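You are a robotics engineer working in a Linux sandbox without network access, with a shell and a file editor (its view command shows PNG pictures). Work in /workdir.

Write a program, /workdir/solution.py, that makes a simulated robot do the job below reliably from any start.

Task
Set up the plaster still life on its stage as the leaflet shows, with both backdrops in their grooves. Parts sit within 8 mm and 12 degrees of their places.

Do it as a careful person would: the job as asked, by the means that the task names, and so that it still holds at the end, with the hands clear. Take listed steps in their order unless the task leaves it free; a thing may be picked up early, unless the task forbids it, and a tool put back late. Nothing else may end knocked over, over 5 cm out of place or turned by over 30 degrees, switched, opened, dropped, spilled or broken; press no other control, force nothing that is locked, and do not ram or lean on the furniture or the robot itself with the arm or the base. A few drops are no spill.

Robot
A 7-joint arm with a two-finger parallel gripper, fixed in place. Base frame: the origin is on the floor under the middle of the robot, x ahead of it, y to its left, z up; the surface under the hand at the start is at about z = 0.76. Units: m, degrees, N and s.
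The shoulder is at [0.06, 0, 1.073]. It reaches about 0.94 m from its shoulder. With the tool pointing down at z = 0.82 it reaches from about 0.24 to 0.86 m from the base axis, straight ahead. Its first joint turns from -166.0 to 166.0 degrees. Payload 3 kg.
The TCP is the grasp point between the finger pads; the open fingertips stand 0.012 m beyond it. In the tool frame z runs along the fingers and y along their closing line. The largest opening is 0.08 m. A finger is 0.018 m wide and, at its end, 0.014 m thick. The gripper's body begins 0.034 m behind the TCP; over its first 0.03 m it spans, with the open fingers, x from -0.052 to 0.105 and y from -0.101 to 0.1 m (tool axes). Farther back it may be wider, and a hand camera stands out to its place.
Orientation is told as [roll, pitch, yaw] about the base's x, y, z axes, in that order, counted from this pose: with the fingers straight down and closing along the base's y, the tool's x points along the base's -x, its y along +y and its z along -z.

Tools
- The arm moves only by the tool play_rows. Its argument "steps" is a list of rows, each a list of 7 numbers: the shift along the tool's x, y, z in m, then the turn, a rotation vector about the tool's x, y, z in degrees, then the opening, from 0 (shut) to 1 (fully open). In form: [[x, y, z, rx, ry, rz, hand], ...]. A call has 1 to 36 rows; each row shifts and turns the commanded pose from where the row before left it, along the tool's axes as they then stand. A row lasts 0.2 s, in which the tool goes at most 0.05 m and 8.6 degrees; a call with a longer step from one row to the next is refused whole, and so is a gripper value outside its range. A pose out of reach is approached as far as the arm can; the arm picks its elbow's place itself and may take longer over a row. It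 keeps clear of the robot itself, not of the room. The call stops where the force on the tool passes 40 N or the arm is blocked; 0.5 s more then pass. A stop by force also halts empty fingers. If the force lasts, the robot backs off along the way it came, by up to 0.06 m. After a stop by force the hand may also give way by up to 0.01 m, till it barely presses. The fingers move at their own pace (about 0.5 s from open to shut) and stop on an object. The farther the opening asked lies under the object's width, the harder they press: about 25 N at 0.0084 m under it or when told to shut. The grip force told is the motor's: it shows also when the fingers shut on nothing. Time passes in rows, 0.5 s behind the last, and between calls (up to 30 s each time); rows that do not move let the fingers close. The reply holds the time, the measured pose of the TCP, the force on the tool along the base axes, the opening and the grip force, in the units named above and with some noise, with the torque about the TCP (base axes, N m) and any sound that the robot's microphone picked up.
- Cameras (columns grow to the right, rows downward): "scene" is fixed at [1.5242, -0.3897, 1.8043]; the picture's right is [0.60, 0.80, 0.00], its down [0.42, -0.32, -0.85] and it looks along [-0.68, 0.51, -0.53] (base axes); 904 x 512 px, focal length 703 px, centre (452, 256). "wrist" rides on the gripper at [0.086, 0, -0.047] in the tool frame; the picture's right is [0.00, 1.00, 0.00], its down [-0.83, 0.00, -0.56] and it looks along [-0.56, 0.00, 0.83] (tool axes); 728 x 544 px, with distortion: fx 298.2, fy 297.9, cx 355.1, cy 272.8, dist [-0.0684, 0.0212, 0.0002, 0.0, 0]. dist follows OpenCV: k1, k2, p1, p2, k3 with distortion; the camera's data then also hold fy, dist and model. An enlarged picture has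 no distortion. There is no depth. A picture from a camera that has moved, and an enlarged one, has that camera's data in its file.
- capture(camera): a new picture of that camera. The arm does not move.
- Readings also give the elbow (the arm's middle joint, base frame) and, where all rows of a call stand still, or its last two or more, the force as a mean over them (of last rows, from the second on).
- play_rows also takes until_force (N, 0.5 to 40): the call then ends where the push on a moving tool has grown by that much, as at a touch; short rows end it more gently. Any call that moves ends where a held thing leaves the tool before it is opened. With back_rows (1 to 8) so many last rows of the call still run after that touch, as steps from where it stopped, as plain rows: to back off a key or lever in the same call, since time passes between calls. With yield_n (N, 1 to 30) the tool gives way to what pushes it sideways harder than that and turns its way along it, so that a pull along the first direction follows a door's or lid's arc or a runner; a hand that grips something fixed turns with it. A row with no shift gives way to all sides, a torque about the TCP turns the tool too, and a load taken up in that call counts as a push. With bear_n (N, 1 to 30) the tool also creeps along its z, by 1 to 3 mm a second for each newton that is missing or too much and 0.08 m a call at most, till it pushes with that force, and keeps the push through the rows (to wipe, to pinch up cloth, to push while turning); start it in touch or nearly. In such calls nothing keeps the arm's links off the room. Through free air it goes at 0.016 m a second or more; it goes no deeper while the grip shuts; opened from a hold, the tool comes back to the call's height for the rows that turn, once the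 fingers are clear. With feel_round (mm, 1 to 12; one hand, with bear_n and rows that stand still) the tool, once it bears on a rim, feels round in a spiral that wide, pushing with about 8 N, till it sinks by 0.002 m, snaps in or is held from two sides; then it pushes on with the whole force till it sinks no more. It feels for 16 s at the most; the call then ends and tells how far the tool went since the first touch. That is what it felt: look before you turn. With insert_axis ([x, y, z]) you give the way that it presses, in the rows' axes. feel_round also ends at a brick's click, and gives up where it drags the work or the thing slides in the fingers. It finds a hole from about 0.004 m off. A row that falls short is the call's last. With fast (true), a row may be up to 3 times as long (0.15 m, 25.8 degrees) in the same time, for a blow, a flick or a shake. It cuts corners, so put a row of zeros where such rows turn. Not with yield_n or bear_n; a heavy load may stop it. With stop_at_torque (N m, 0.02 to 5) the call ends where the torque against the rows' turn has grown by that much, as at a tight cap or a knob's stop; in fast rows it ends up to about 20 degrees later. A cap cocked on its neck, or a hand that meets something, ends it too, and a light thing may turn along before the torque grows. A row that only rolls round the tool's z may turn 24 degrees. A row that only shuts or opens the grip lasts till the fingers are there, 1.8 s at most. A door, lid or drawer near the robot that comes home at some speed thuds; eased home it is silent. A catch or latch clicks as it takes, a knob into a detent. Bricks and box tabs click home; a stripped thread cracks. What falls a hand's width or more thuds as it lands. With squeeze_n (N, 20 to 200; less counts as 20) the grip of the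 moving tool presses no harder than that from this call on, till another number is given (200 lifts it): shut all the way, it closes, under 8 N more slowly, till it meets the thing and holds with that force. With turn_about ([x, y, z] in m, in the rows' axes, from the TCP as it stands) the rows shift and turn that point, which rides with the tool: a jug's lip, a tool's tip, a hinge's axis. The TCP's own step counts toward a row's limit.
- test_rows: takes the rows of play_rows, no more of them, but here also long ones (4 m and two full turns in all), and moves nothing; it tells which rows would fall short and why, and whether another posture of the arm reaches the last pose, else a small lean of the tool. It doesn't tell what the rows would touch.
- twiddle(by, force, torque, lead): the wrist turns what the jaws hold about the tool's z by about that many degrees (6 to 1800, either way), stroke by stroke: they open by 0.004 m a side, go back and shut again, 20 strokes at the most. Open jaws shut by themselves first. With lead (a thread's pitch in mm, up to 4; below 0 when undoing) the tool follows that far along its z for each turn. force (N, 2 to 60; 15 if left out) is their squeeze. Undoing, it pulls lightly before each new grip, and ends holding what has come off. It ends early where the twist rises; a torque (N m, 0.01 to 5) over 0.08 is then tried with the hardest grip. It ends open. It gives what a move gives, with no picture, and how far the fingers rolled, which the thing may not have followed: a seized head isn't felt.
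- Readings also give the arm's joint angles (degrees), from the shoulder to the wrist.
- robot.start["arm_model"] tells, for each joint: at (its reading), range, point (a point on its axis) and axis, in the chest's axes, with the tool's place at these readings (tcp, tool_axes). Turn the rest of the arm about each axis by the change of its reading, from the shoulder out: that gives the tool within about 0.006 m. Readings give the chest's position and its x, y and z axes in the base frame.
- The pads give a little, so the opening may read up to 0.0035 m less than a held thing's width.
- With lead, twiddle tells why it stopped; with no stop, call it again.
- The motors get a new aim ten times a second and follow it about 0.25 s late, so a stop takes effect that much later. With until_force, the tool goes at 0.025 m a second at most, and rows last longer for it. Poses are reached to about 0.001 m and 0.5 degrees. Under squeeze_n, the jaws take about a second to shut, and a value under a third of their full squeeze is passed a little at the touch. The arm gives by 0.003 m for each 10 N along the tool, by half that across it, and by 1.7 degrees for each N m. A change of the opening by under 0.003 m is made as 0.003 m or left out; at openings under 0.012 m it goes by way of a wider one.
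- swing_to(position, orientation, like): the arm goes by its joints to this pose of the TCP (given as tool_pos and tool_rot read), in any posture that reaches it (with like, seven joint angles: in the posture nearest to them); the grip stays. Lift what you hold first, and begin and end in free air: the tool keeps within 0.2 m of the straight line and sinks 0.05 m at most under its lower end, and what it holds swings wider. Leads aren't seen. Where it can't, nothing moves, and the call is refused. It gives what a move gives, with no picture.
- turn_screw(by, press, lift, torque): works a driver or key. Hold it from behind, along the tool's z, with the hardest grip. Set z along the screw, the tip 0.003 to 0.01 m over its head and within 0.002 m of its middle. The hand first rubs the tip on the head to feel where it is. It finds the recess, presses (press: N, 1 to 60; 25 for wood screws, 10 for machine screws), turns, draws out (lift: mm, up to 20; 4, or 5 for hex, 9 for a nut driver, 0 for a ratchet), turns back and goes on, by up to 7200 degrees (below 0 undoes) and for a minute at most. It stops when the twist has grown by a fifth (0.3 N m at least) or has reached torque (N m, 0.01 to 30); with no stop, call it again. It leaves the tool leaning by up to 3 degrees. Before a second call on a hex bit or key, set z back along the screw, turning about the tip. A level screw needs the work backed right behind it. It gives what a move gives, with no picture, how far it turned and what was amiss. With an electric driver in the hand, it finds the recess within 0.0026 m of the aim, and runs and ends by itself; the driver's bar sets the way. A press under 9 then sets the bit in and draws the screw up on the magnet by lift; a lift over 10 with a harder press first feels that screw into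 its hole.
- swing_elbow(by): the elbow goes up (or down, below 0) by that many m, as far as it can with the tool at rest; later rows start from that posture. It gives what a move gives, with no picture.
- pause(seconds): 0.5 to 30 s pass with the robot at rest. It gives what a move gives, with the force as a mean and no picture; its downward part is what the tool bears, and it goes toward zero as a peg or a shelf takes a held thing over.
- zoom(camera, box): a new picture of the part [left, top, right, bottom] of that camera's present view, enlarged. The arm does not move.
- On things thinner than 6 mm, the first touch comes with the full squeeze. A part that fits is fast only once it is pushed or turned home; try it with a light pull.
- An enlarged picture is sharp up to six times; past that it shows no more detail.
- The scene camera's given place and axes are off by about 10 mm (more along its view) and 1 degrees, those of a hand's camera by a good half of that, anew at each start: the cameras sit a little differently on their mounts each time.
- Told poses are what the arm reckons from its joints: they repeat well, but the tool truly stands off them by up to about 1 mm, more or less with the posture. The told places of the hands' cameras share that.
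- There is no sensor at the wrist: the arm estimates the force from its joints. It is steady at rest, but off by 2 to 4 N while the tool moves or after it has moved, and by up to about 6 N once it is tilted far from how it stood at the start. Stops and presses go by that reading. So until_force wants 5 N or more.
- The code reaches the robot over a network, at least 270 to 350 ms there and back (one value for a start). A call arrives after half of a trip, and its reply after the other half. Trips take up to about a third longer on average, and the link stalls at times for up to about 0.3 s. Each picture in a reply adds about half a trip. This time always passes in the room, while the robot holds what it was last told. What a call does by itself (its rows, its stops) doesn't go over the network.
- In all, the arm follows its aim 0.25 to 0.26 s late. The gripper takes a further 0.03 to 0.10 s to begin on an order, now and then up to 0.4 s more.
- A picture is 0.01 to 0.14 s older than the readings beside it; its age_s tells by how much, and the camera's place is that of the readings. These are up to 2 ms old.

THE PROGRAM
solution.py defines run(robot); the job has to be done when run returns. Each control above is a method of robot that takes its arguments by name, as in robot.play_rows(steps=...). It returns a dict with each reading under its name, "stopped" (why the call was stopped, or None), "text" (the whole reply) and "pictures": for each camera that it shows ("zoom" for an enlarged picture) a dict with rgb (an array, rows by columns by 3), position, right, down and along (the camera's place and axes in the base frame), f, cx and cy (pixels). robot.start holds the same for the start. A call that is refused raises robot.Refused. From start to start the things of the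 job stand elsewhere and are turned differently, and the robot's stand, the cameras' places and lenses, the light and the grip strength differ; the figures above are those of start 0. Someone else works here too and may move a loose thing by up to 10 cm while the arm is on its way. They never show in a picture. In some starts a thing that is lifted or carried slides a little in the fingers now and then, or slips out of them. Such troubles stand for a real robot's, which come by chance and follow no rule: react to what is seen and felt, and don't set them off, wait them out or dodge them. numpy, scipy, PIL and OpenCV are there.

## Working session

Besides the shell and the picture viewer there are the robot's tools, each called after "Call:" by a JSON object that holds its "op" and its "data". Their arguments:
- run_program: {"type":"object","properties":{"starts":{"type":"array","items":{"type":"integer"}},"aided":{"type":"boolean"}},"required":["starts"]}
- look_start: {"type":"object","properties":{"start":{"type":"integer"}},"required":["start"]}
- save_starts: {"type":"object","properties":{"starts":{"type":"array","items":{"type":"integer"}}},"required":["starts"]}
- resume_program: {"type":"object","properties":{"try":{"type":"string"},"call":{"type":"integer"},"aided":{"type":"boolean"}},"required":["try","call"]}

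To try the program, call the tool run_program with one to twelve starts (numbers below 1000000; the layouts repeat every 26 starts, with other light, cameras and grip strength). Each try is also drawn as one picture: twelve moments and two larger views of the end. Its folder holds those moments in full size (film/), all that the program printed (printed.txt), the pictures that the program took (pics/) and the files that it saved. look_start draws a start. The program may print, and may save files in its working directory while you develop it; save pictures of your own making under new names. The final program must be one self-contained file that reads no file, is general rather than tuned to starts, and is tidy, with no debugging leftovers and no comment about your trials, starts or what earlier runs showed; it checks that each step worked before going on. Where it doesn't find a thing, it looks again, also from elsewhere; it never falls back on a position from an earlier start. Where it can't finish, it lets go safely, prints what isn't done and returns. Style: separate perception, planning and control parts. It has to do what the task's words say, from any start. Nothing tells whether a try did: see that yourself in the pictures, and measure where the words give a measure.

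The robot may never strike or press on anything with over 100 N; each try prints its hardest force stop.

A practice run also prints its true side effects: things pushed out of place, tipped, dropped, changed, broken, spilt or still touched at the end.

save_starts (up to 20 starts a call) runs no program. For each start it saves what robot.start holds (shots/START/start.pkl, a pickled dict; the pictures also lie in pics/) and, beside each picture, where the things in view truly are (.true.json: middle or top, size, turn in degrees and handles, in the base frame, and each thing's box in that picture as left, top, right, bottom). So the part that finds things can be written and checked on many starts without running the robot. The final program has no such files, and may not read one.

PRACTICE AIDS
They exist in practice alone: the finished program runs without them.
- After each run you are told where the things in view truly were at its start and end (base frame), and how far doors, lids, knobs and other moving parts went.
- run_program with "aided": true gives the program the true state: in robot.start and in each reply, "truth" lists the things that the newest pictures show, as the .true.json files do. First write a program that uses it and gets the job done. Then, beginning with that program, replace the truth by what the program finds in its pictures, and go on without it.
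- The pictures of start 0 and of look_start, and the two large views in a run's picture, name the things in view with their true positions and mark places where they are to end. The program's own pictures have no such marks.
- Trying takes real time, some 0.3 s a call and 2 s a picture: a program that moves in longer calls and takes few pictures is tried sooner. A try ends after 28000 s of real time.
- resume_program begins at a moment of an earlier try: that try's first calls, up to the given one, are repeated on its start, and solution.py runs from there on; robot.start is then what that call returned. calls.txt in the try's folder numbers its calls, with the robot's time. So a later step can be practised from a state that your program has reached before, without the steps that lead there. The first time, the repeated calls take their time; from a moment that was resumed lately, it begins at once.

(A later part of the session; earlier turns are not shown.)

View /workdir/dev/scenes9.png

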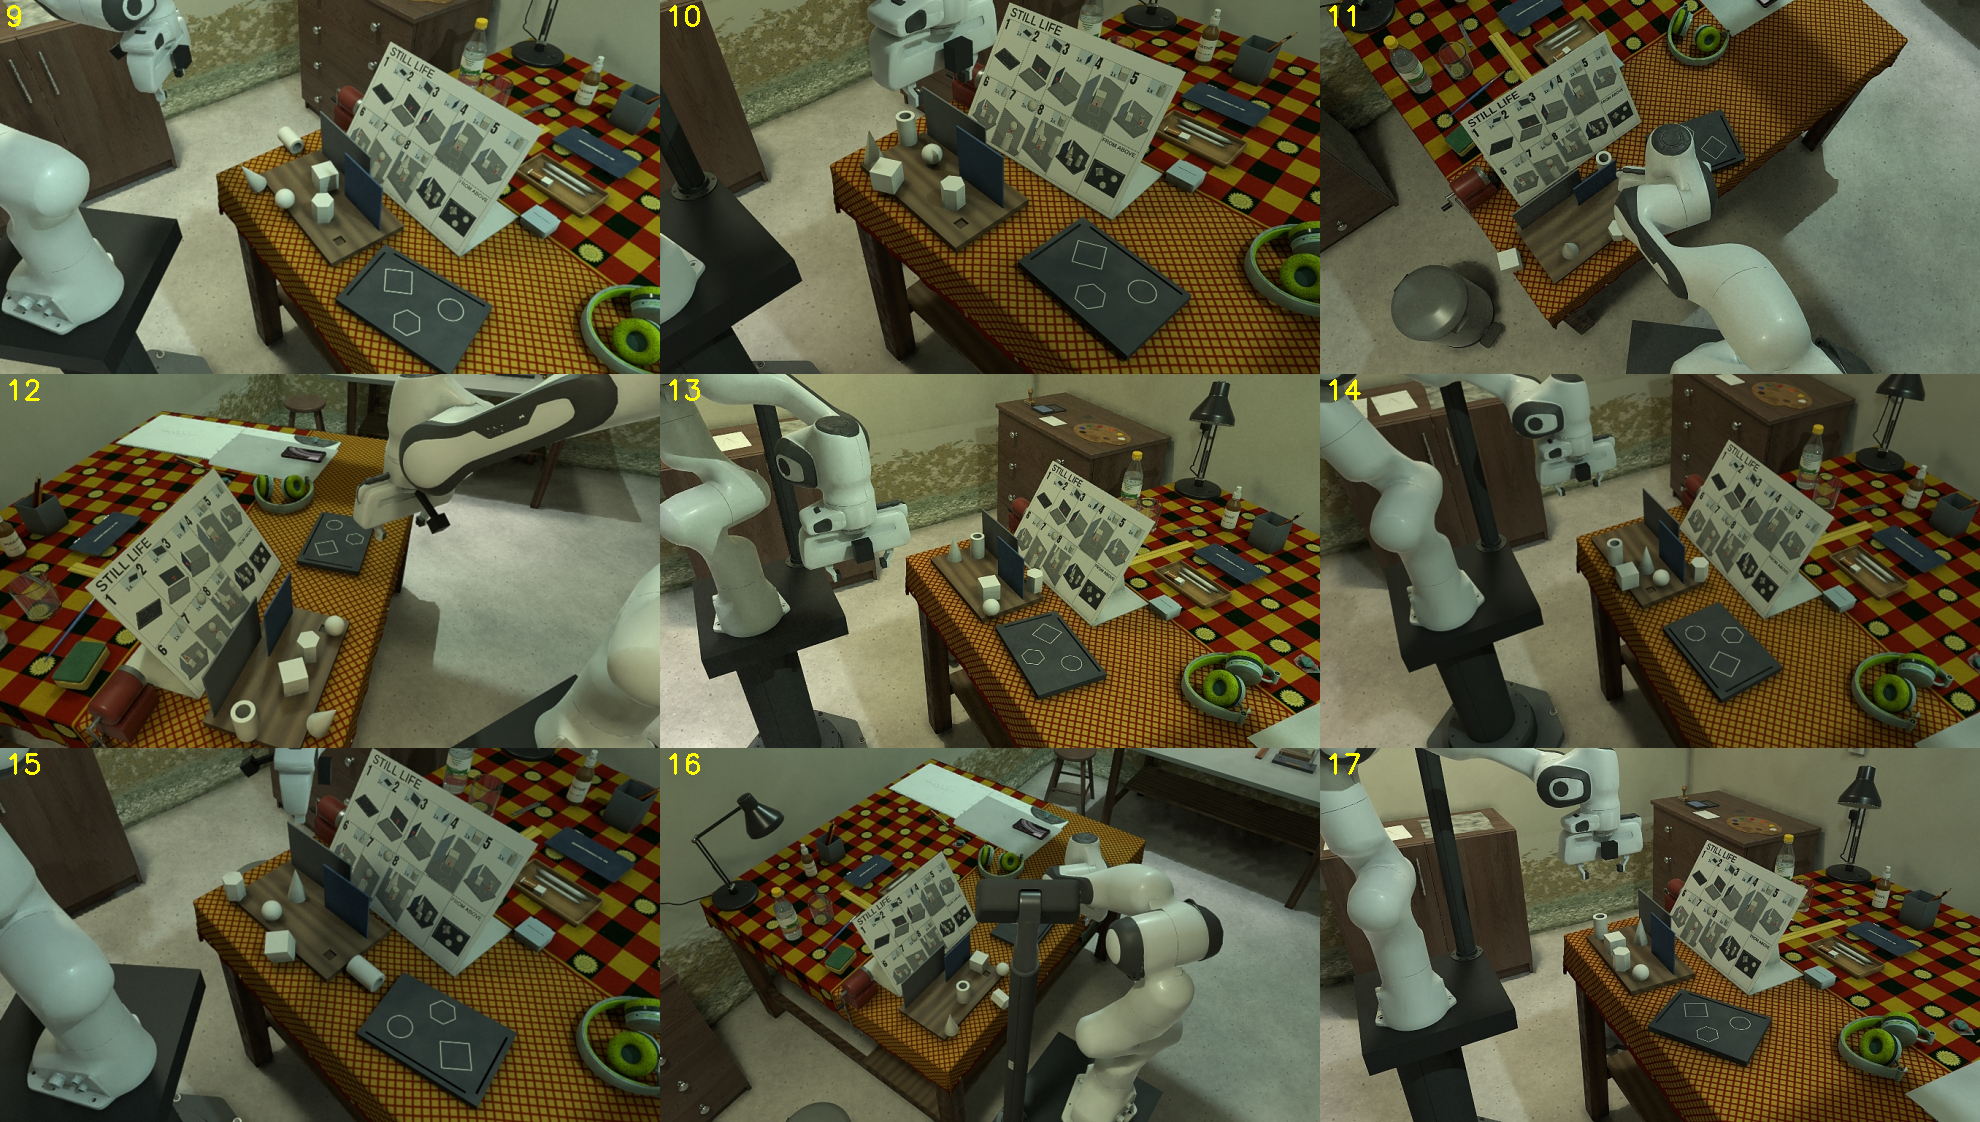

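View /workdir/dev/scenes18.png

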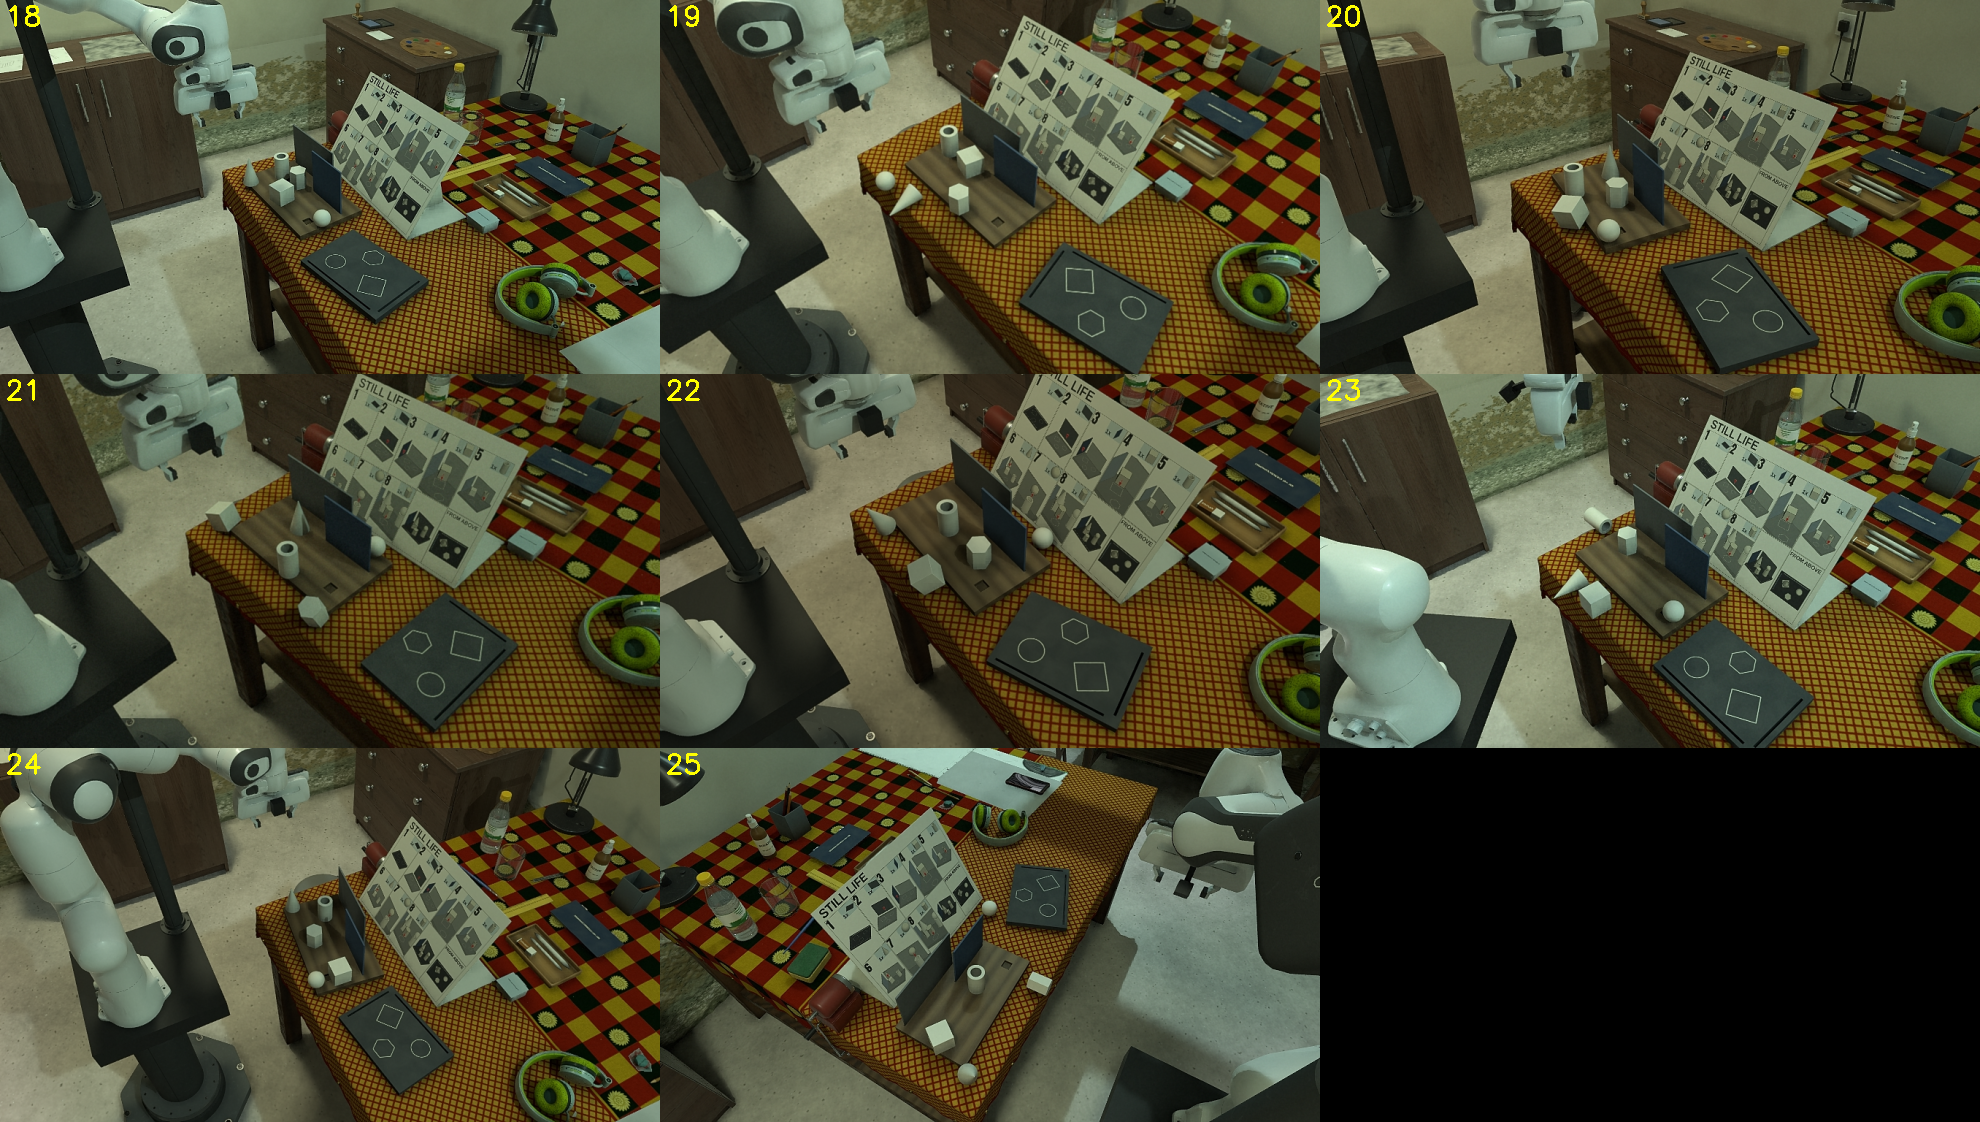

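```bash
cd /workdir && cat > solution.py <<'EOF'
import numpy as np, time
def run(robot):
    t=time.time()
    for box in ([400,0,740,300],[440,10,600,130],[560,40,720,180],[420,100,580,240],[540,160,680,300],[470,290,740,500]):
        r=robot.zoom(camera='scene',box=box)
        print(r['text'])
        print({k:(v.shape if k=='rgb' else v) for k,v in r['pictures']['zoom'].items()})
    r=robot.capture(camera='wrist'); print(r['text'], r.keys())
    r=robot.zoom(camera='wrist',box=[200,100,500,400]); print(r['text'])
    print({k:(v.shape if k=='rgb' else v) for k,v in r['pictures']['zoom'].items()})
    r=robot.play_rows(steps=[[0,0,-0.02,0,0,0,1]]); print(r['text'], r.keys(), r['pictures'].keys())
    r=robot.test_rows(steps=[[0,0,-0.02,0,0,0,1],[0,0.8,0,0,0,0,1]]); print(r)
    print([a for a in dir(robot) if not a.startswith('_')])
EOF
```

```text
(no output)
```

Call:
{"op": "run_program", "data": {"starts": [10], "aided": true}}

```text
start 10: the program ran to its end; ended at 5 s after 10 calls; force stops 0; side effects: none; picture: runs/004_start10/film.png
truly, at the start (base frame, m): still-life stage middle [0.603, 0.556, 0.769], turned -5.0 degrees; wide backdrop middle [0.179, 0.606, 0.834], turned -3.0 degrees; narrow backdrop middle [0.3, 0.562, 0.834], turned -3.0 degrees; plaster cube middle [0.154, 0.444, 0.8], turned 27.0 degrees; plaster tube middle [0.066, 0.565, 0.81], turned 166.0 degrees; plaster cone middle [0.07, 0.469, 0.816], turned 73.0 degrees; plaster ball middle [0.162, 0.555, 0.798], turned 39.0 degrees; plaster prism middle [0.287, 0.502, 0.802], turned -146.0 degrees; cast board middle [0.22, 0.528, 0.768], turned -3.0 degrees; still-life leaflet middle [0.318, 0.79, 0.893], turned 0.0 degrees
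truly, at the end (base frame, m): still-life stage middle [0.603, 0.556, 0.769], turned -5.0 degrees; wide backdrop middle [0.179, 0.606, 0.834], turned -3.0 degrees; narrow backdrop middle [0.3, 0.562, 0.834], turned -3.0 degrees; plaster cube middle [0.154, 0.444, 0.8], turned 27.0 degrees; plaster tube middle [0.066, 0.565, 0.81], turned 166.0 degrees; plaster cone middle [0.07, 0.469, 0.816], turned 73.0 degrees; plaster ball middle [0.162, 0.555, 0.798], turned 39.0 degrees; plaster prism middle [0.287, 0.502, 0.802], turned -146.0 degrees; cast board middle [0.22, 0.528, 0.768], turned -3.0 degrees; still-life leaflet middle [0.318, 0.79, 0.893], turned 0.0 degrees
ge_s': 0.028, 'rgb': (543, 728, 3)}
time_s: 4.8
tool_pos: [0.3376, 0.4461, 1.1071]
tool_rot: [0.0, 0.0, 0.0]
ft_force: [-0.4, 1.6, -2.0]
ft_torque: [-0.3, 0.02, 0.05]
finger_gap: 0.08
grip_force: 0.1
joint angles: [57.7, -5.3, 0.4, 119.3, 0.0, 66.0, 58.1]
elbow: [0.088, 0.045, 1.3951]
joints allow a turn about the tool's z of: [60.0, -260.0]
chest position: [-0.0001, -0.0001, 1.073]
chest axes: [[1.0, 0.0, 0.0], [0.0, 1.0, -0.0001], [0.0, 0.0001, 1.0]] dict_keys(['stopped', 'text', 'time_s', 'tool_pos', 'tool_rot', 'ft_force', 'ft_torque', 'finger_gap', 'grip_force', 'joint angles', 'elbow', "joints allow a turn about the tool's z of", 'chest position', 'chest axes', 'truth', 'pictures']) dict_keys([])
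{'stopped': None, 'text': 'would fall short: row 2 (row 2: the arm is stretched; short by 0.54 m and 0.0 degrees; no clear posture reaches the last pose from here)', 'would fall short': 'row 2 (row 2: the arm is stretched; short by 0.54 m and 0.0 degrees; no clear posture reaches the last pose from here)', 'truth': [{'name': 'still-life stage', 'centre': [0.603, 0.556, 0.769], 'size': [0.24, 0.17, 0.018], 'yaw': -5.0, 'tilt': 0, 'foot_top_z': [0.76, 0.778]}, {'name': 'wide backdrop', 'centre': [0.179, 0.606, 0.834], 'size': [0.2, 0.004, 0.14], 'yaw': -3.0, 'tilt': 2, 'foot_top_z': [0.764, 0.904]}, {'name': 'narrow backdrop', 'centre': [0.3, 0.562, 0.834], 'size': [0.13, 0.004, 0.14], 'yaw': -3.0, 'tilt': 2, 'foot_top_z': [0.764, 0.904]}, {'name': 'plaster cube', 'centre': [0.154, 0.444, 0.8], 'size': [0.048, 0.048, 0.048], 'yaw': 27.0, 'tilt': 0, 'foot_top_z': [0.776, 0.824]}, {'name': 'plaster tube', 'centre': [0.066, 0.565, 0.81], 'size': [0.042, 0.042, 0.068], 'yaw': 166.0, 'tilt': 0, 'foot_top_z': [0.776, 0.844]}, {'name': 'plaster cone', 'centre': [0.07, 0.469, 0.816], 'size': [0.044, 0.044, 0.08], 'yaw': 73.0, 'tilt': 0, 'foot_top_z': [0.776, 0.856]}, {'name': 'plaster ball', 'centre': [0.162, 0.555, 0.798], 'size': [0.044, 0.044, 0.044], 'yaw': 39.0, 'tilt': 0, 'foot_top_z': [0.776, 0.82]}, {'name': 'plaster prism', 'centre': [0.287, 0.502, 0.802], 'size': [0.048, 0.042, 0.052], 'yaw': -146.0, 'tilt': 0, 'foot_top_z': [0.776, 0.828]}, {'name': 'cast board', 'centre': [0.22, 0.528, 0.768], 'size': [0.32, 0.19, 0.016], 'yaw': -3.0, 'tilt': 0, 'foot_top_z': [0.76, 0.776]}, {'name': 'still-life leaflet', 'centre': [0.318, 0.79, 0.893], 'size': [0.42, 0.193, 0.265], 'yaw': 0.0, 'tilt': 0, 'foot_top_z': [0.76, 1.025]}], 'pictures': {}}
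['Refused', 'start']
```

```bash
cd /workdir && ls -R runs/004_start10; cat runs/004_start10/printed.txt | cut -c1-600 | head -40; cat runs/004_start10/calls.txt
```

```text
runs/004_start10:
calls.txt
film
film.png
pics
printed.txt
solution.py

runs/004_start10/film:
00_0s.png
01_0s.png
02_0s.png
03_5s.png
04_5s.png
05_5s.png
06_5s.png
07_5s.png
08_5s.png
09_5s.png
10_5s.png
11_5s.png

runs/004_start10/pics:
000_scene.json
000_scene.png
000_wrist.json
000_wrist.png
001_zoom.json
001_zoom.png
002_zoom.json
002_zoom.png
003_zoom.json
003_zoom.png
004_zoom.json
004_zoom.png
005_zoom.json
005_zoom.png
006_zoom.json
006_zoom.png
007_wrist.json
007_wrist.png
008_zoom.json
008_zoom.png
1.71 times; it has an f, cx and cy of its own
{'position': array([0.8486, 0.0367, 1.4849]), 'right': array([0.7025, 0.7117, 0.    ]), 'down': array([ 0.4792, -0.473 , -0.7393]), 'along': array([-0.5262,  0.5194, -0.6734]), 'f': 1200.4, 'cx': 250.6, 'cy': 436.9, 'age_s': 0.038, 'rgb': (512, 904, 3)}
4.27 times; it has an f, cx and cy of its own
{'position': array([0.8486, 0.0367, 1.4849]), 'right': array([0.7025, 0.7117, 0.    ]), 'down': array([ 0.4792, -0.473 , -0.7393]), 'along': array([-0.5262,  0.5194, -0.6734]), 'f': 3001.0, 'cx': 161.9, 'cy': 1049.6, 'age_s': 0.061, 'rgb': (512, 904, 3)}
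3.66 times; it has an f, cx and cy of its own
{'position': array([0.8486, 0.0367, 1.4849]), 'right': array([0.7025, 0.7117, 0.    ]), 'down': array([ 0.4792, -0.473 , -0.7393]), 'along': array([-0.5262,  0.5194, -0.6734]), 'f': 2572.3, 'cx': -235.5, 'cy': 789.9, 'age_s': 0.074, 'rgb': (512, 904, 3)}
3.66 times; it has an f, cx and cy of its own
{'position': array([0.8486, 0.0367, 1.4849]), 'right': array([0.7025, 0.7117, 0.    ]), 'down': array([ 0.4792, -0.473 , -0.7393]), 'along': array([-0.5262,  0.5194, -0.6734]), 'f': 2572.3, 'cx': 276.5, 'cy': 570.5, 'age_s': 0.096, 'rgb': (512, 904, 3)}
3.66 times; it has an f, cx and cy of its own
{'position': array([0.8486, 0.0367, 1.4849]), 'right': array([0.7025, 0.7117, 0.    ]), 'down': array([ 0.4792, -0.473 , -0.7393]), 'along': array([-0.5262,  0.5194, -0.6734]), 'f': 2572.3, 'cx': -125.8, 'cy': 351.1, 'age_s': 0.052, 'rgb': (512, 904, 3)}
2.44 times; it has an f, cx and cy of its own
{'position': array([0.8486, 0.0367, 1.4849]), 'right': array([0.7025, 0.7117, 0.    ]), 'down': array([ 0.4792, -0.473 , -0.7393]), 'along': array([-0.5262,  0.5194, -0.6734]), 'f': 1714.8, 'cx': 79.0, 'cy': -82.9, 'age_s': 0.074, 'rgb': (512, 904, 3)}
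taken dict_keys(['stopped', 'text', 'taken', 'truth', 'pictures'])
1.75 times; it has an f, cx and cy of its own
{'position': array([0.2524, 0.4446, 1.1318]), 'right': array([3.0e-04, 1.0e+00, 1.2e-03]), 'down': array([ 0.8273, -0.0009,  0.5618]), 'along': array([ 0.5618,  0.0009, -0.8273]), 'f': 521.4, 'cx': 373.4, 'cy': 313.7, 'age_s': 0.028, 'rgb': (543, 728, 3)}
time_s: 4.8
tool_pos: [0.3376, 0.4461, 1.1071]
tool_rot: [0.0, 0.0, 0.0]
ft_force: [-0.4, 1.6, -2.0]
ft_torque: [-0.3, 0.02, 0.05]
finger_gap: 0.08
grip_force: 0.1
joint angles: [57.7, -5.3, 0.4, 119.3, 0.0, 66.0, 58.1]
elbow: [0.088, 0.045, 1.3951]
joints allow a turn about the tool's z of: [60.0, -260.0]
chest position: [-0.0001, -0.0001, 1.073]
chest axes: [[1.0, 0.0, 0.0], [0.0, 1.0, -0.0001], [0.0, 0.0001, 1.0]] dict_keys(['stopped', 'text', 'time_s', 'tool_pos', 'tool_rot', 'ft_force', 'ft_torque', 'finger_gap', 'grip_force', 'joint angles', 'elbow', "joints allow a turn about the tool's z of", 'chest position', 'chest axes', 'truth', 'pictures']) dict_keys([])
{'stopped': None, 'text': 'would fall short: row 2 (row 2: the arm is stretched; short by 0.54 m and 0.0 degrees; no clear posture reaches the last pose from here)', 'would fall short': 'row 2 (row 2: the arm is stretched; short by 0.54 m and 0.0 degrees; no clear posture reaches the last pose from here)', 'truth': [{'name': 'still-life stage', 'centre': [0.603, 0.556, 0.769], 'size': [0.24, 0.17, 0.018], 'yaw': -5.0, 'tilt': 0, 'foot_top_z': [0.76, 0.778]}, {'name': 'wide backdrop', 'centre': [0.179, 0.606, 0.834], 'size': [0.2, 0.004, 0.14], 'yaw': -3.0, 'tilt': 2, 'foot_top_z': [0.764, 0.90
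['Refused', 'start']
1 0.2 s zoom
2 0.7 s zoom
3 1.2 s zoom
4 1.7 s zoom
5 2.2 s zoom
6 2.7 s zoom
7 3.2 s capture
8 3.6 s zoom
9 4.8 s play_rows
10 5.1 s test_rows
```

View /workdir/runs/004_start10/film.png

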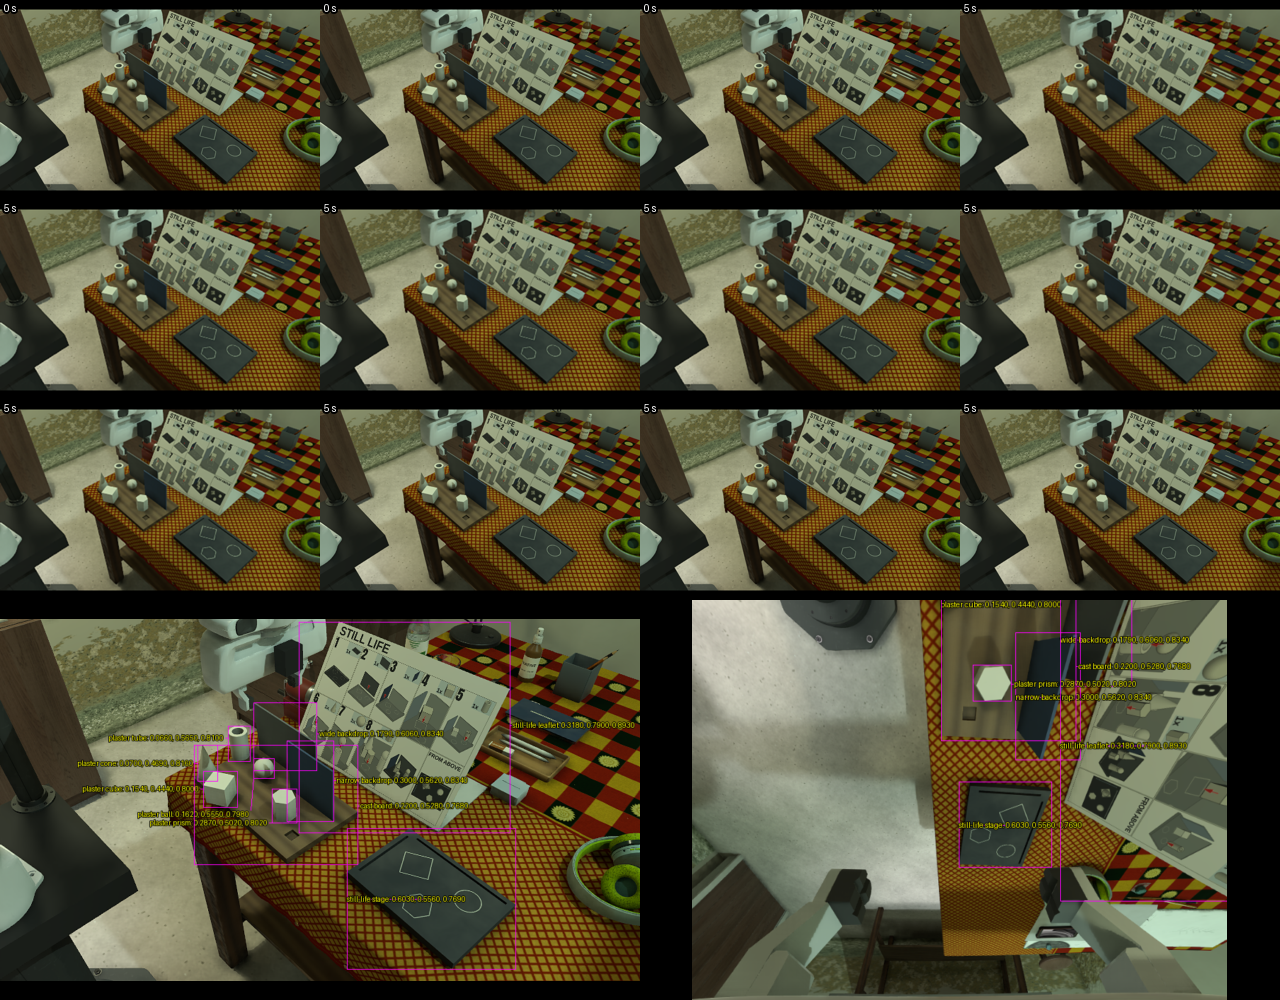

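```bash
cd /workdir && python3 -c "
import cv2, numpy as np
ims=[cv2.imread(f'runs/004_start10/pics/00{i}_zoom.png') for i in (2,3,4,5)]
cv2.imwrite('dev/leaf.png',np.vstack([np.hstack(ims[:2]),np.hstack(ims[2:])]))"
```

```text
(no output)
```

View /workdir/dev/leaf.png

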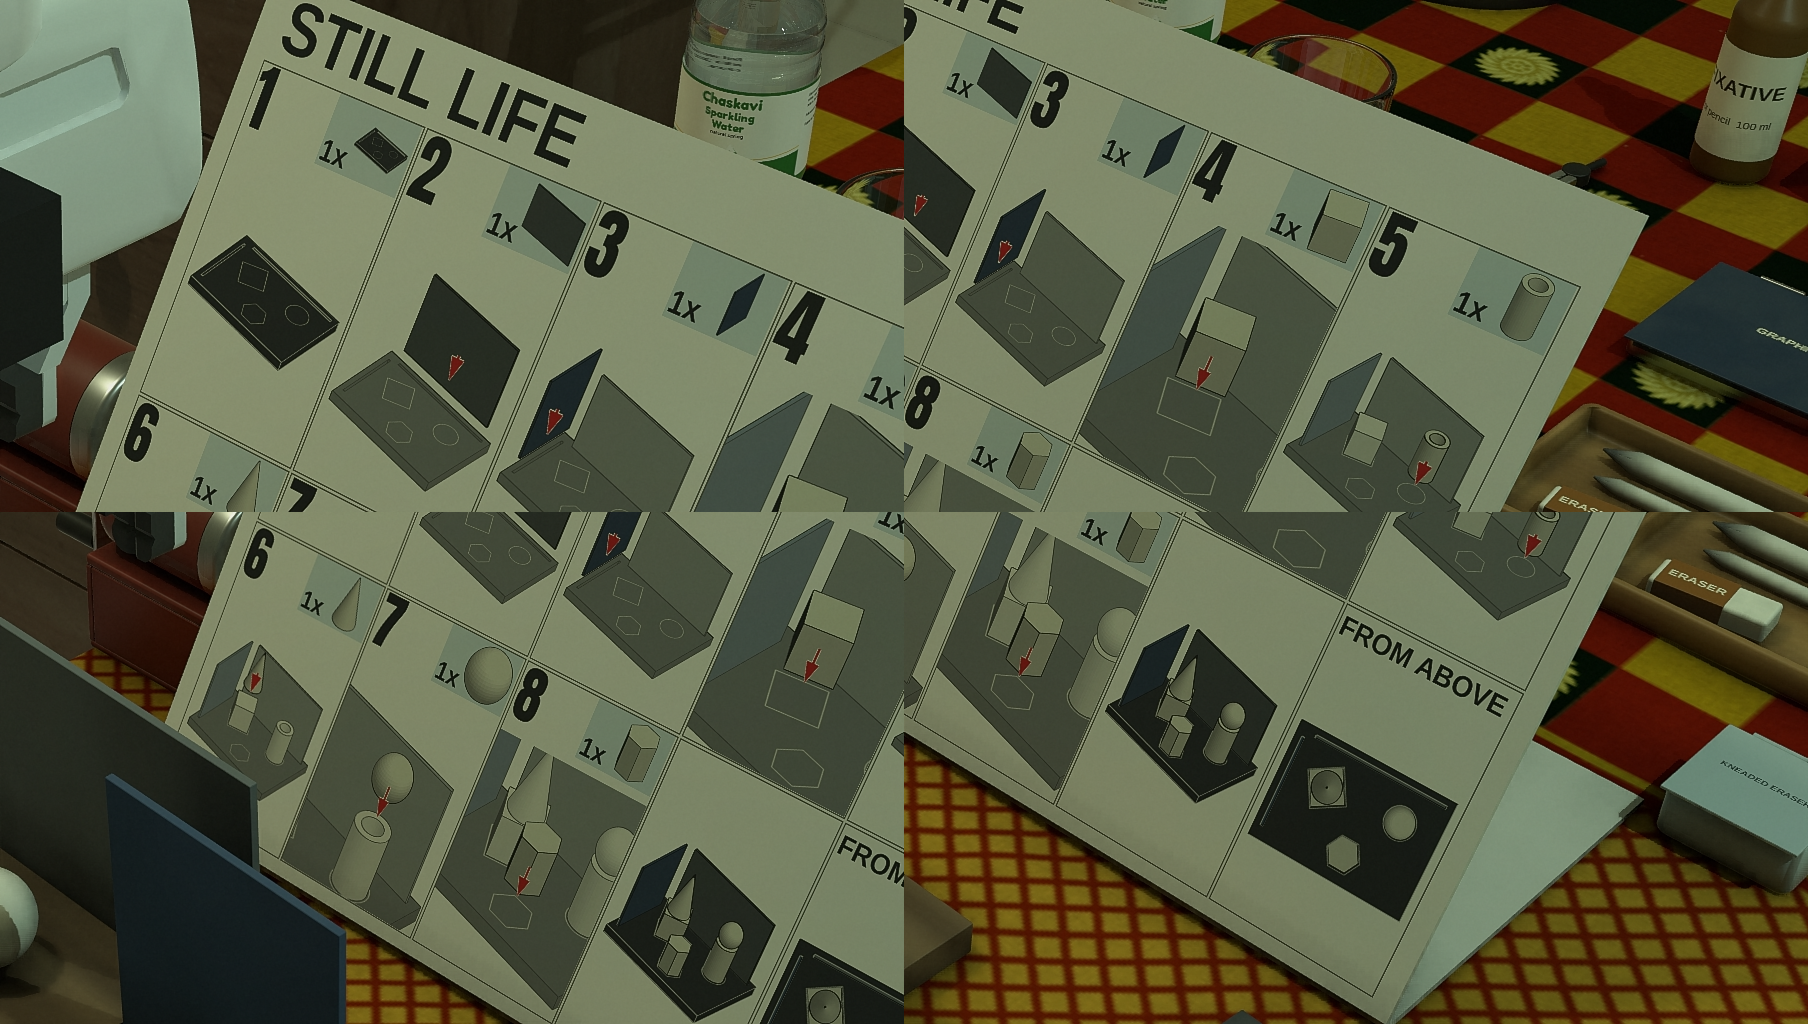

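View /workdir/runs/004_start10/pics/006_zoom.png

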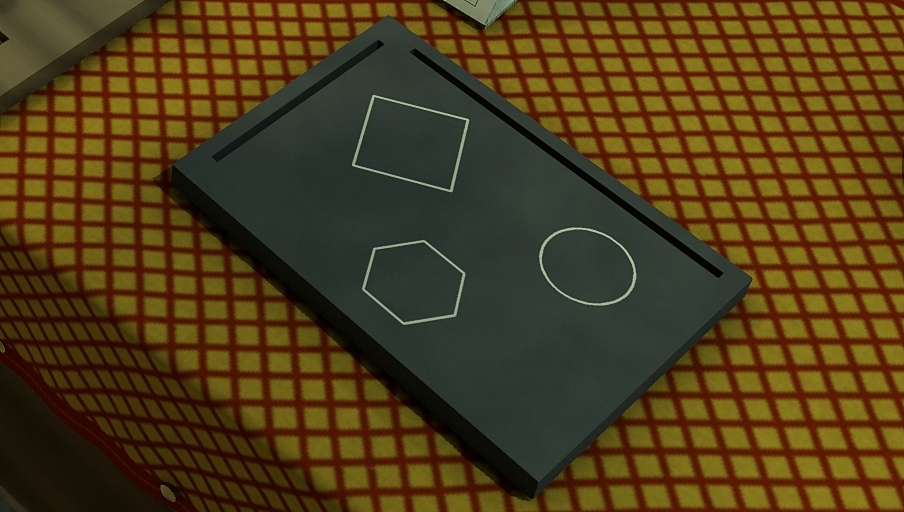

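```bash
cd /workdir && cat > dev/basic.py <<'EOF'
import numpy as np, time, pickle
from scipy.spatial.transform import Rotation as Rot
R0=np.diag([-1.,1,-1])
def rot_of(rpy): return Rot.from_euler('xyz',rpy,degrees=True).as_matrix()@R0
def rpy_of(R): return Rot.from_matrix(R@R0).as_euler('xyz',degrees=True)
def unit(v): v=np.asarray(v,float); return v/np.linalg.norm(v)
class Arm:
    def __init__(s,robot):
        s.r=robot; s.take(robot.start); s.g=1.0
    def take(s,rep):
        s.rep=rep; s.p=np.array(rep['tool_pos']); s.R=rot_of(rep['tool_rot']); s.q=np.array(rep['joint angles']); return rep
    def rows(s,p,R,step=0.04,ang=7.,p0=None,R0=None):
        p0=s.p if p0 is None else p0; R0=s.R if R0 is None else R0
        rv=Rot.from_matrix(R0.T@R).as_rotvec()
        n=max(1,int(np.ceil(max(np.linalg.norm(p-p0)/step,np.degrees(np.linalg.norm(rv))/ang))))
        out=[]
        for i in range(n):
            Ri=R0@Rot.from_rotvec(rv*i/n).as_matrix()
            out.append([*map(float,Ri.T@(p-p0)/n),*map(float,np.degrees(rv/n)),s.g])
        return out
    def move(s,p,R=None,step=0.04,ang=7.,**kw):
        R=s.R if R is None else R
        rows=s.rows(np.asarray(p,float),R,step,ang)
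        for i in range(0,len(rows),36):
            rep=s.take(s.r.play_rows(steps=rows[i:i+36],**kw))
            if rep['stopped']: print('STOP',rep['stopped']); break
        return rep
    def swing(s,p,R,**kw):
        return s.take(s.r.swing_to(position=[float(x) for x in p],orientation=[float(x) for x in rpy_of(R)],**kw))
    def grip(s,g,**kw):
        s.g=g; return s.take(s.r.play_rows(steps=[[0,0,0,0,0,0,g]],**kw))
def proj(pic,P):
    d=np.asarray(P)-pic['position']; z=d@pic['along']
    return np.stack([pic['cx']+pic['f']*(d@pic['right'])/z,pic['cy']+pic['f']*(d@pic['down'])/z],-1)
EOF
cat dev/basic.py > solution.py; cat >> solution.py <<'EOF'
def run(robot):
    a=Arm(robot); sc=robot.start['pictures']['scene']
    out=[]
    P=np.array([0.45,0.35,1.02])
    a.move(P)
    cen=P+[0,0,0.06]
    v=unit(cen-sc['position'])
    up=unit(np.array([0,0,1.])-v*v[2]); side=np.cross(v,up)
    poses=[np.stack([v,np.cross(-up,v),-up],1),np.stack([side,np.cross(-up,side),-up],1),np.stack([-side,np.cross(-up,-side),-up],1),np.stack([-v,np.cross(-up,-v),-up],1),np.stack([up,np.cross(-v,up),-v],1)]
    for k,R in enumerate(poses):
        try: rep=a.swing(cen+R[:,2]*0.06,R)
        except robot.Refused as e: print(k,'refused',e); continue
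        print(k,rep['text'])
        u=proj(sc,cen); w=sc['f']*0.17/np.linalg.norm(cen-sc['position'])
        z=robot.zoom(camera='scene',box=[int(u[0]-w),int(u[1]-w),int(u[0]+w),int(u[1]+w)])['pictures']['zoom']
        out.append((k,a.p,a.R,a.q,z))
    pickle.dump(out,open('hand.pkl','wb'))
EOF
python3 - <<'EOF'
import cv2, json, numpy as np
j=json.load(open('/workdir/runs/004_start10/pics/006_zoom.json')); im=cv2.imread('/workdir/runs/004_start10/pics/006_zoom.png')
src=np.float32([[388,16],[752,279],[537,485],[172,165]])
dst=np.float32([[0,0],[240,0],[240,170],[0,170]])*5+50
H=cv2.getPerspectiveTransform(src,dst)
o=cv2.warpPerspective(im,H,(1300,950),flags=cv2.INTER_CUBIC)
cv2.imwrite('/workdir/dev/stage_rect.png',np.clip(o*1.8,0,255).astype(np.uint8))
EOF
```

```text
(no output)
```

Call:
{"op": "run_program", "data": {"starts": [17], "aided": true}}

```text
start 17: the program ran to its end; ended at 27 s after 11 calls; force stops 0; side effects: none; picture: runs/005_start17/film.png
truly, at the start (base frame, m): still-life stage middle [0.481, 0.588, 0.769], turned 31.0 degrees; wide backdrop middle [0.086, 0.664, 0.834], turned -3.0 degrees; narrow backdrop middle [0.207, 0.62, 0.834], turned -3.0 degrees; plaster cube middle [0.085, 0.535, 0.8], turned -3.0 degrees; plaster tube middle [-0.012, 0.536, 0.81], turned -116.0 degrees; plaster cone middle [0.077, 0.623, 0.816], turned -172.0 degrees; plaster ball middle [0.245, 0.532, 0.795], turned -3.0 degrees; plaster prism middle [0.171, 0.513, 0.802], turned 171.0 degrees; cast board middle [0.128, 0.585, 0.768], turned -3.0 degrees; still-life leaflet middle [0.218, 0.84, 0.893], turned 0.0 degrees
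truly, at the end (base frame, m): still-life stage middle [0.481, 0.588, 0.769], turned 31.0 degrees; wide backdrop middle [0.086, 0.664, 0.834], turned -3.0 degrees; narrow backdrop middle [0.207, 0.62, 0.834], turned -3.0 degrees; plaster cube middle [0.085, 0.535, 0.8], turned -3.0 degrees; plaster cone middle [0.077, 0.623, 0.816], turned -172.0 degrees; plaster ball middle [0.245, 0.532, 0.795], turned -3.0 degrees; plaster prism middle [0.171, 0.513, 0.802], turned 171.0 degrees
0 time_s: 5.0
tool_pos: [0.4749, 0.3385, 1.0268]
tool_rot: [0.2, -27.3, -24.3]
ft_force: [0.3, -0.6, 1.7]
ft_torque: [-0.06, 0.32, 0.13]
finger_gap: 0.0799
grip_force: 0.1
joint angles: [17.2, -2.8, 27.4, 131.9, -34.7, 45.6, 92.6]
elbow: [0.104, 0.0529, 1.392]
chest position: [0.0002, -0.0001, 1.073]
chest axes: [[1.0, 0.0, -0.0001], [0.0, 1.0, 0.0], [0.0001, 0.0, 1.0]]
1 time_s: 13.0
tool_pos: [0.4752, 0.339, 1.0266]
tool_rot: [27.5, 0.2, -114.3]
ft_force: [0.5, -0.2, 0.7]
ft_torque: [-0.16, 0.25, -0.13]
finger_gap: 0.0799
grip_force: 0.1
joint angles: [39.3, -2.4, 5.5, 131.7, -36.3, 46.1, -176.2]
elbow: [0.1078, 0.0498, 1.3921]
chest position: [0.0001, -0.0001, 1.073]
chest axes: [[1.0, 0.0, 0.0], [0.0, 1.0, 0.0], [0.0, 0.0, 1.0]]
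2 time_s: 18.8
tool_pos: [0.4751, 0.339, 1.0271]
tool_rot: [-27.7, 0.1, 65.6]
ft_force: [-0.3, -0.4, 1.4]
ft_torque: [-0.1, 0.07, -0.12]
finger_gap: 0.0799
grip_force: 0.1
joint angles: [34.6, -2.3, 10.3, 131.5, -36.2, 46.5, 3.7]
elbow: [0.108, 0.0511, 1.3919]
chest position: [0.0001, -0.0001, 1.073]
chest axes: [[1.0, 0.0, 0.0], [0.0, 1.0, 0.0], [0.0, 0.0, 1.0]]
3 time_s: 22.6
tool_pos: [0.4749, 0.3386, 1.0273]
tool_rot: [0.1, 27.3, 155.8]
ft_force: [0.1, -0.6, 0.9]
ft_torque: [0.07, 0.16, 0.07]
finger_gap: 0.0799
grip_force: 0.1
joint angles: [35.3, -2.4, 9.5, 131.6, -35.7, 46.4, -86.9]
elbow: [0.107, 0.05, 1.3921]
chest position: [0.0001, -0.0001, 1.073]
chest axes: [[1.0, 0.0, 0.0], [0.0, 1.0, 0.0], [0.0, 0.0, 1.0]]
4 time_s: 26.7
tool_pos: [0.4989, 0.3287, 1.1076]
tool_rot: [179.5, 62.4, -24.9]
ft_force: [-2.8, 0.0, 2.2]
ft_torque: [-0.38, 0.97, 0.2]
finger_gap: 0.0799
grip_force: 0.0
joint angles: [-48.4, -57.9, 99.2, 132.5, -78.9, 62.4, -31.2]
elbow: [-0.062, 0.2589, 1.2298]
chest position: [0.0001, -0.0001, 1.073]
chest axes: [[1.0, -0.0001, 0.0], [0.0001, 1.0, 0.0], [0.0, 0.0, 1.0]]
```

View /workdir/dev/stage_rect.png

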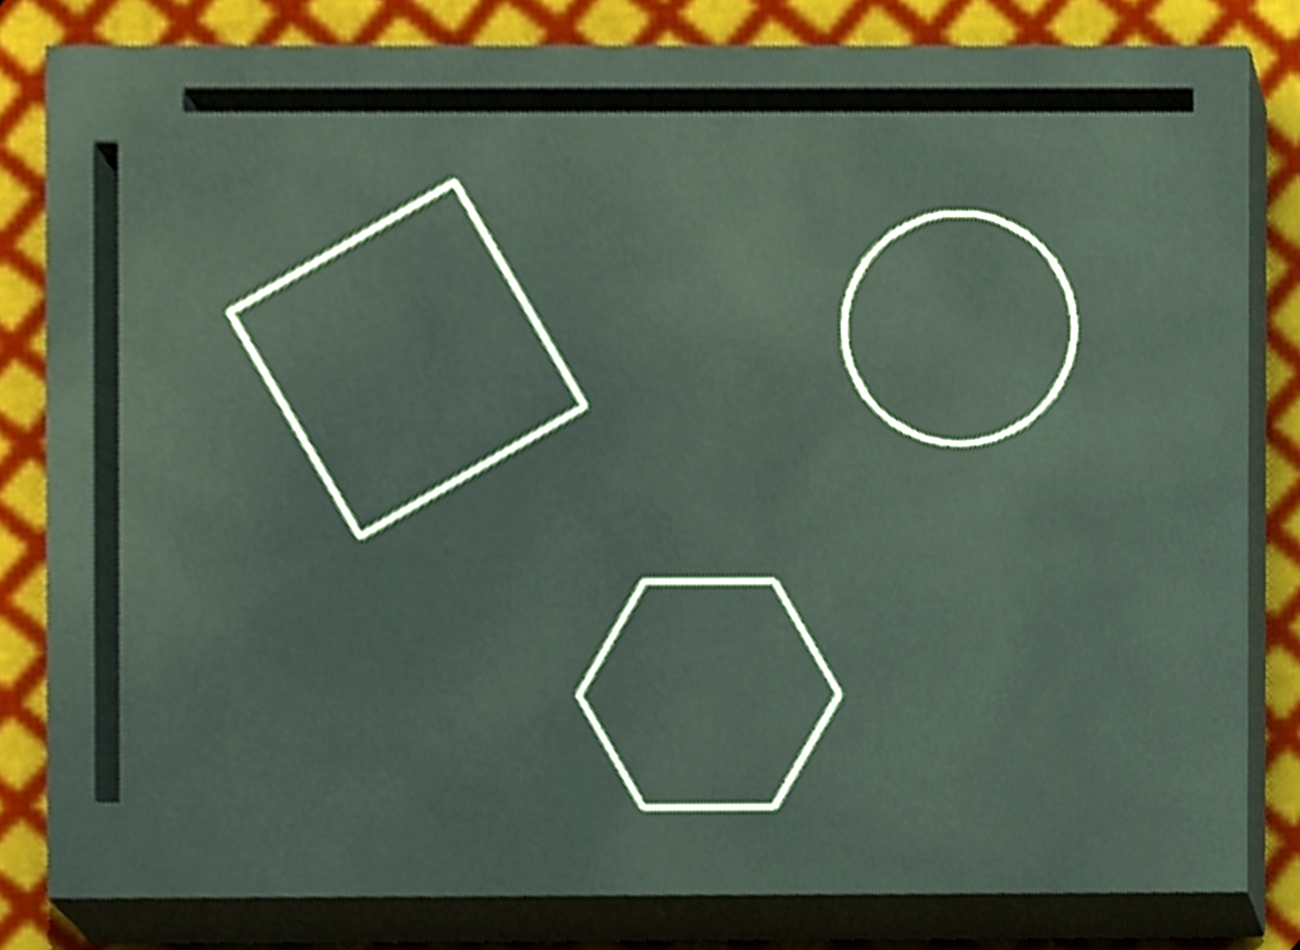

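```bash
cd /workdir && ls runs/005_start17 && cat > dev/handview.py <<'EOF'
import pickle, cv2, numpy as np, sys
sys.path.insert(0,'/workdir/dev')
from basic import *
out=pickle.load(open('/workdir/runs/005_start17/hand.pkl','rb'))
ims=[]
for k,p,R,q,z in out:
    im=np.clip(z['rgb'][:,:,::-1]*1.4,0,255).astype(np.uint8)
    ax={0:(1,2),1:(0,2),2:(0,2),3:(1,2),4:(1,0)}[k]
    # resample into the tool plane, 2.5 px/mm
    if k==4: a,b=np.meshgrid(np.arange(-130,130,.4),np.arange(130,-130,-.4))
    else: a,b=np.meshgrid(np.arange(-130,130,.4),np.arange(-230,30,.4))
    L=np.zeros(a.shape+(3,)); L[...,ax[0]]=a/1000; L[...,ax[1]]=b/1000
    if k==4: L[...,2]=-0.05
    u=proj(z,L@R.T+p).astype(np.float32)
    o=cv2.remap(im,u[...,0],u[...,1],cv2.INTER_CUBIC)
    g=o.copy()
    for i in range(25,650,50):
        cv2.line(g,(i,0),(i,650),(0,255,255),1); cv2.line(g,(0,i),(650,i),(0,255,255),1)
    o=cv2.addWeighted(o,.75,g,.25,0)
    for i in range(25,650,50):
        cv2.putText(o,'%d'%round(a[0,i]),(i-10,12),0,.4,(0,0,255)); cv2.putText(o,'%d'%round(b[i,0]),(0,i),0,.4,(0,0,255))
    ims.append(o)
ims.append(ims[0]*0)
cv2.imwrite('/workdir/dev/hand.png',np.vstack([np.hstack(ims[:3]),np.hstack(ims[3:])]))
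EOF
python3 dev/handview.py
```

```text
calls.txt
film
film.png
hand.pkl
pics
printed.txt
solution.py
```

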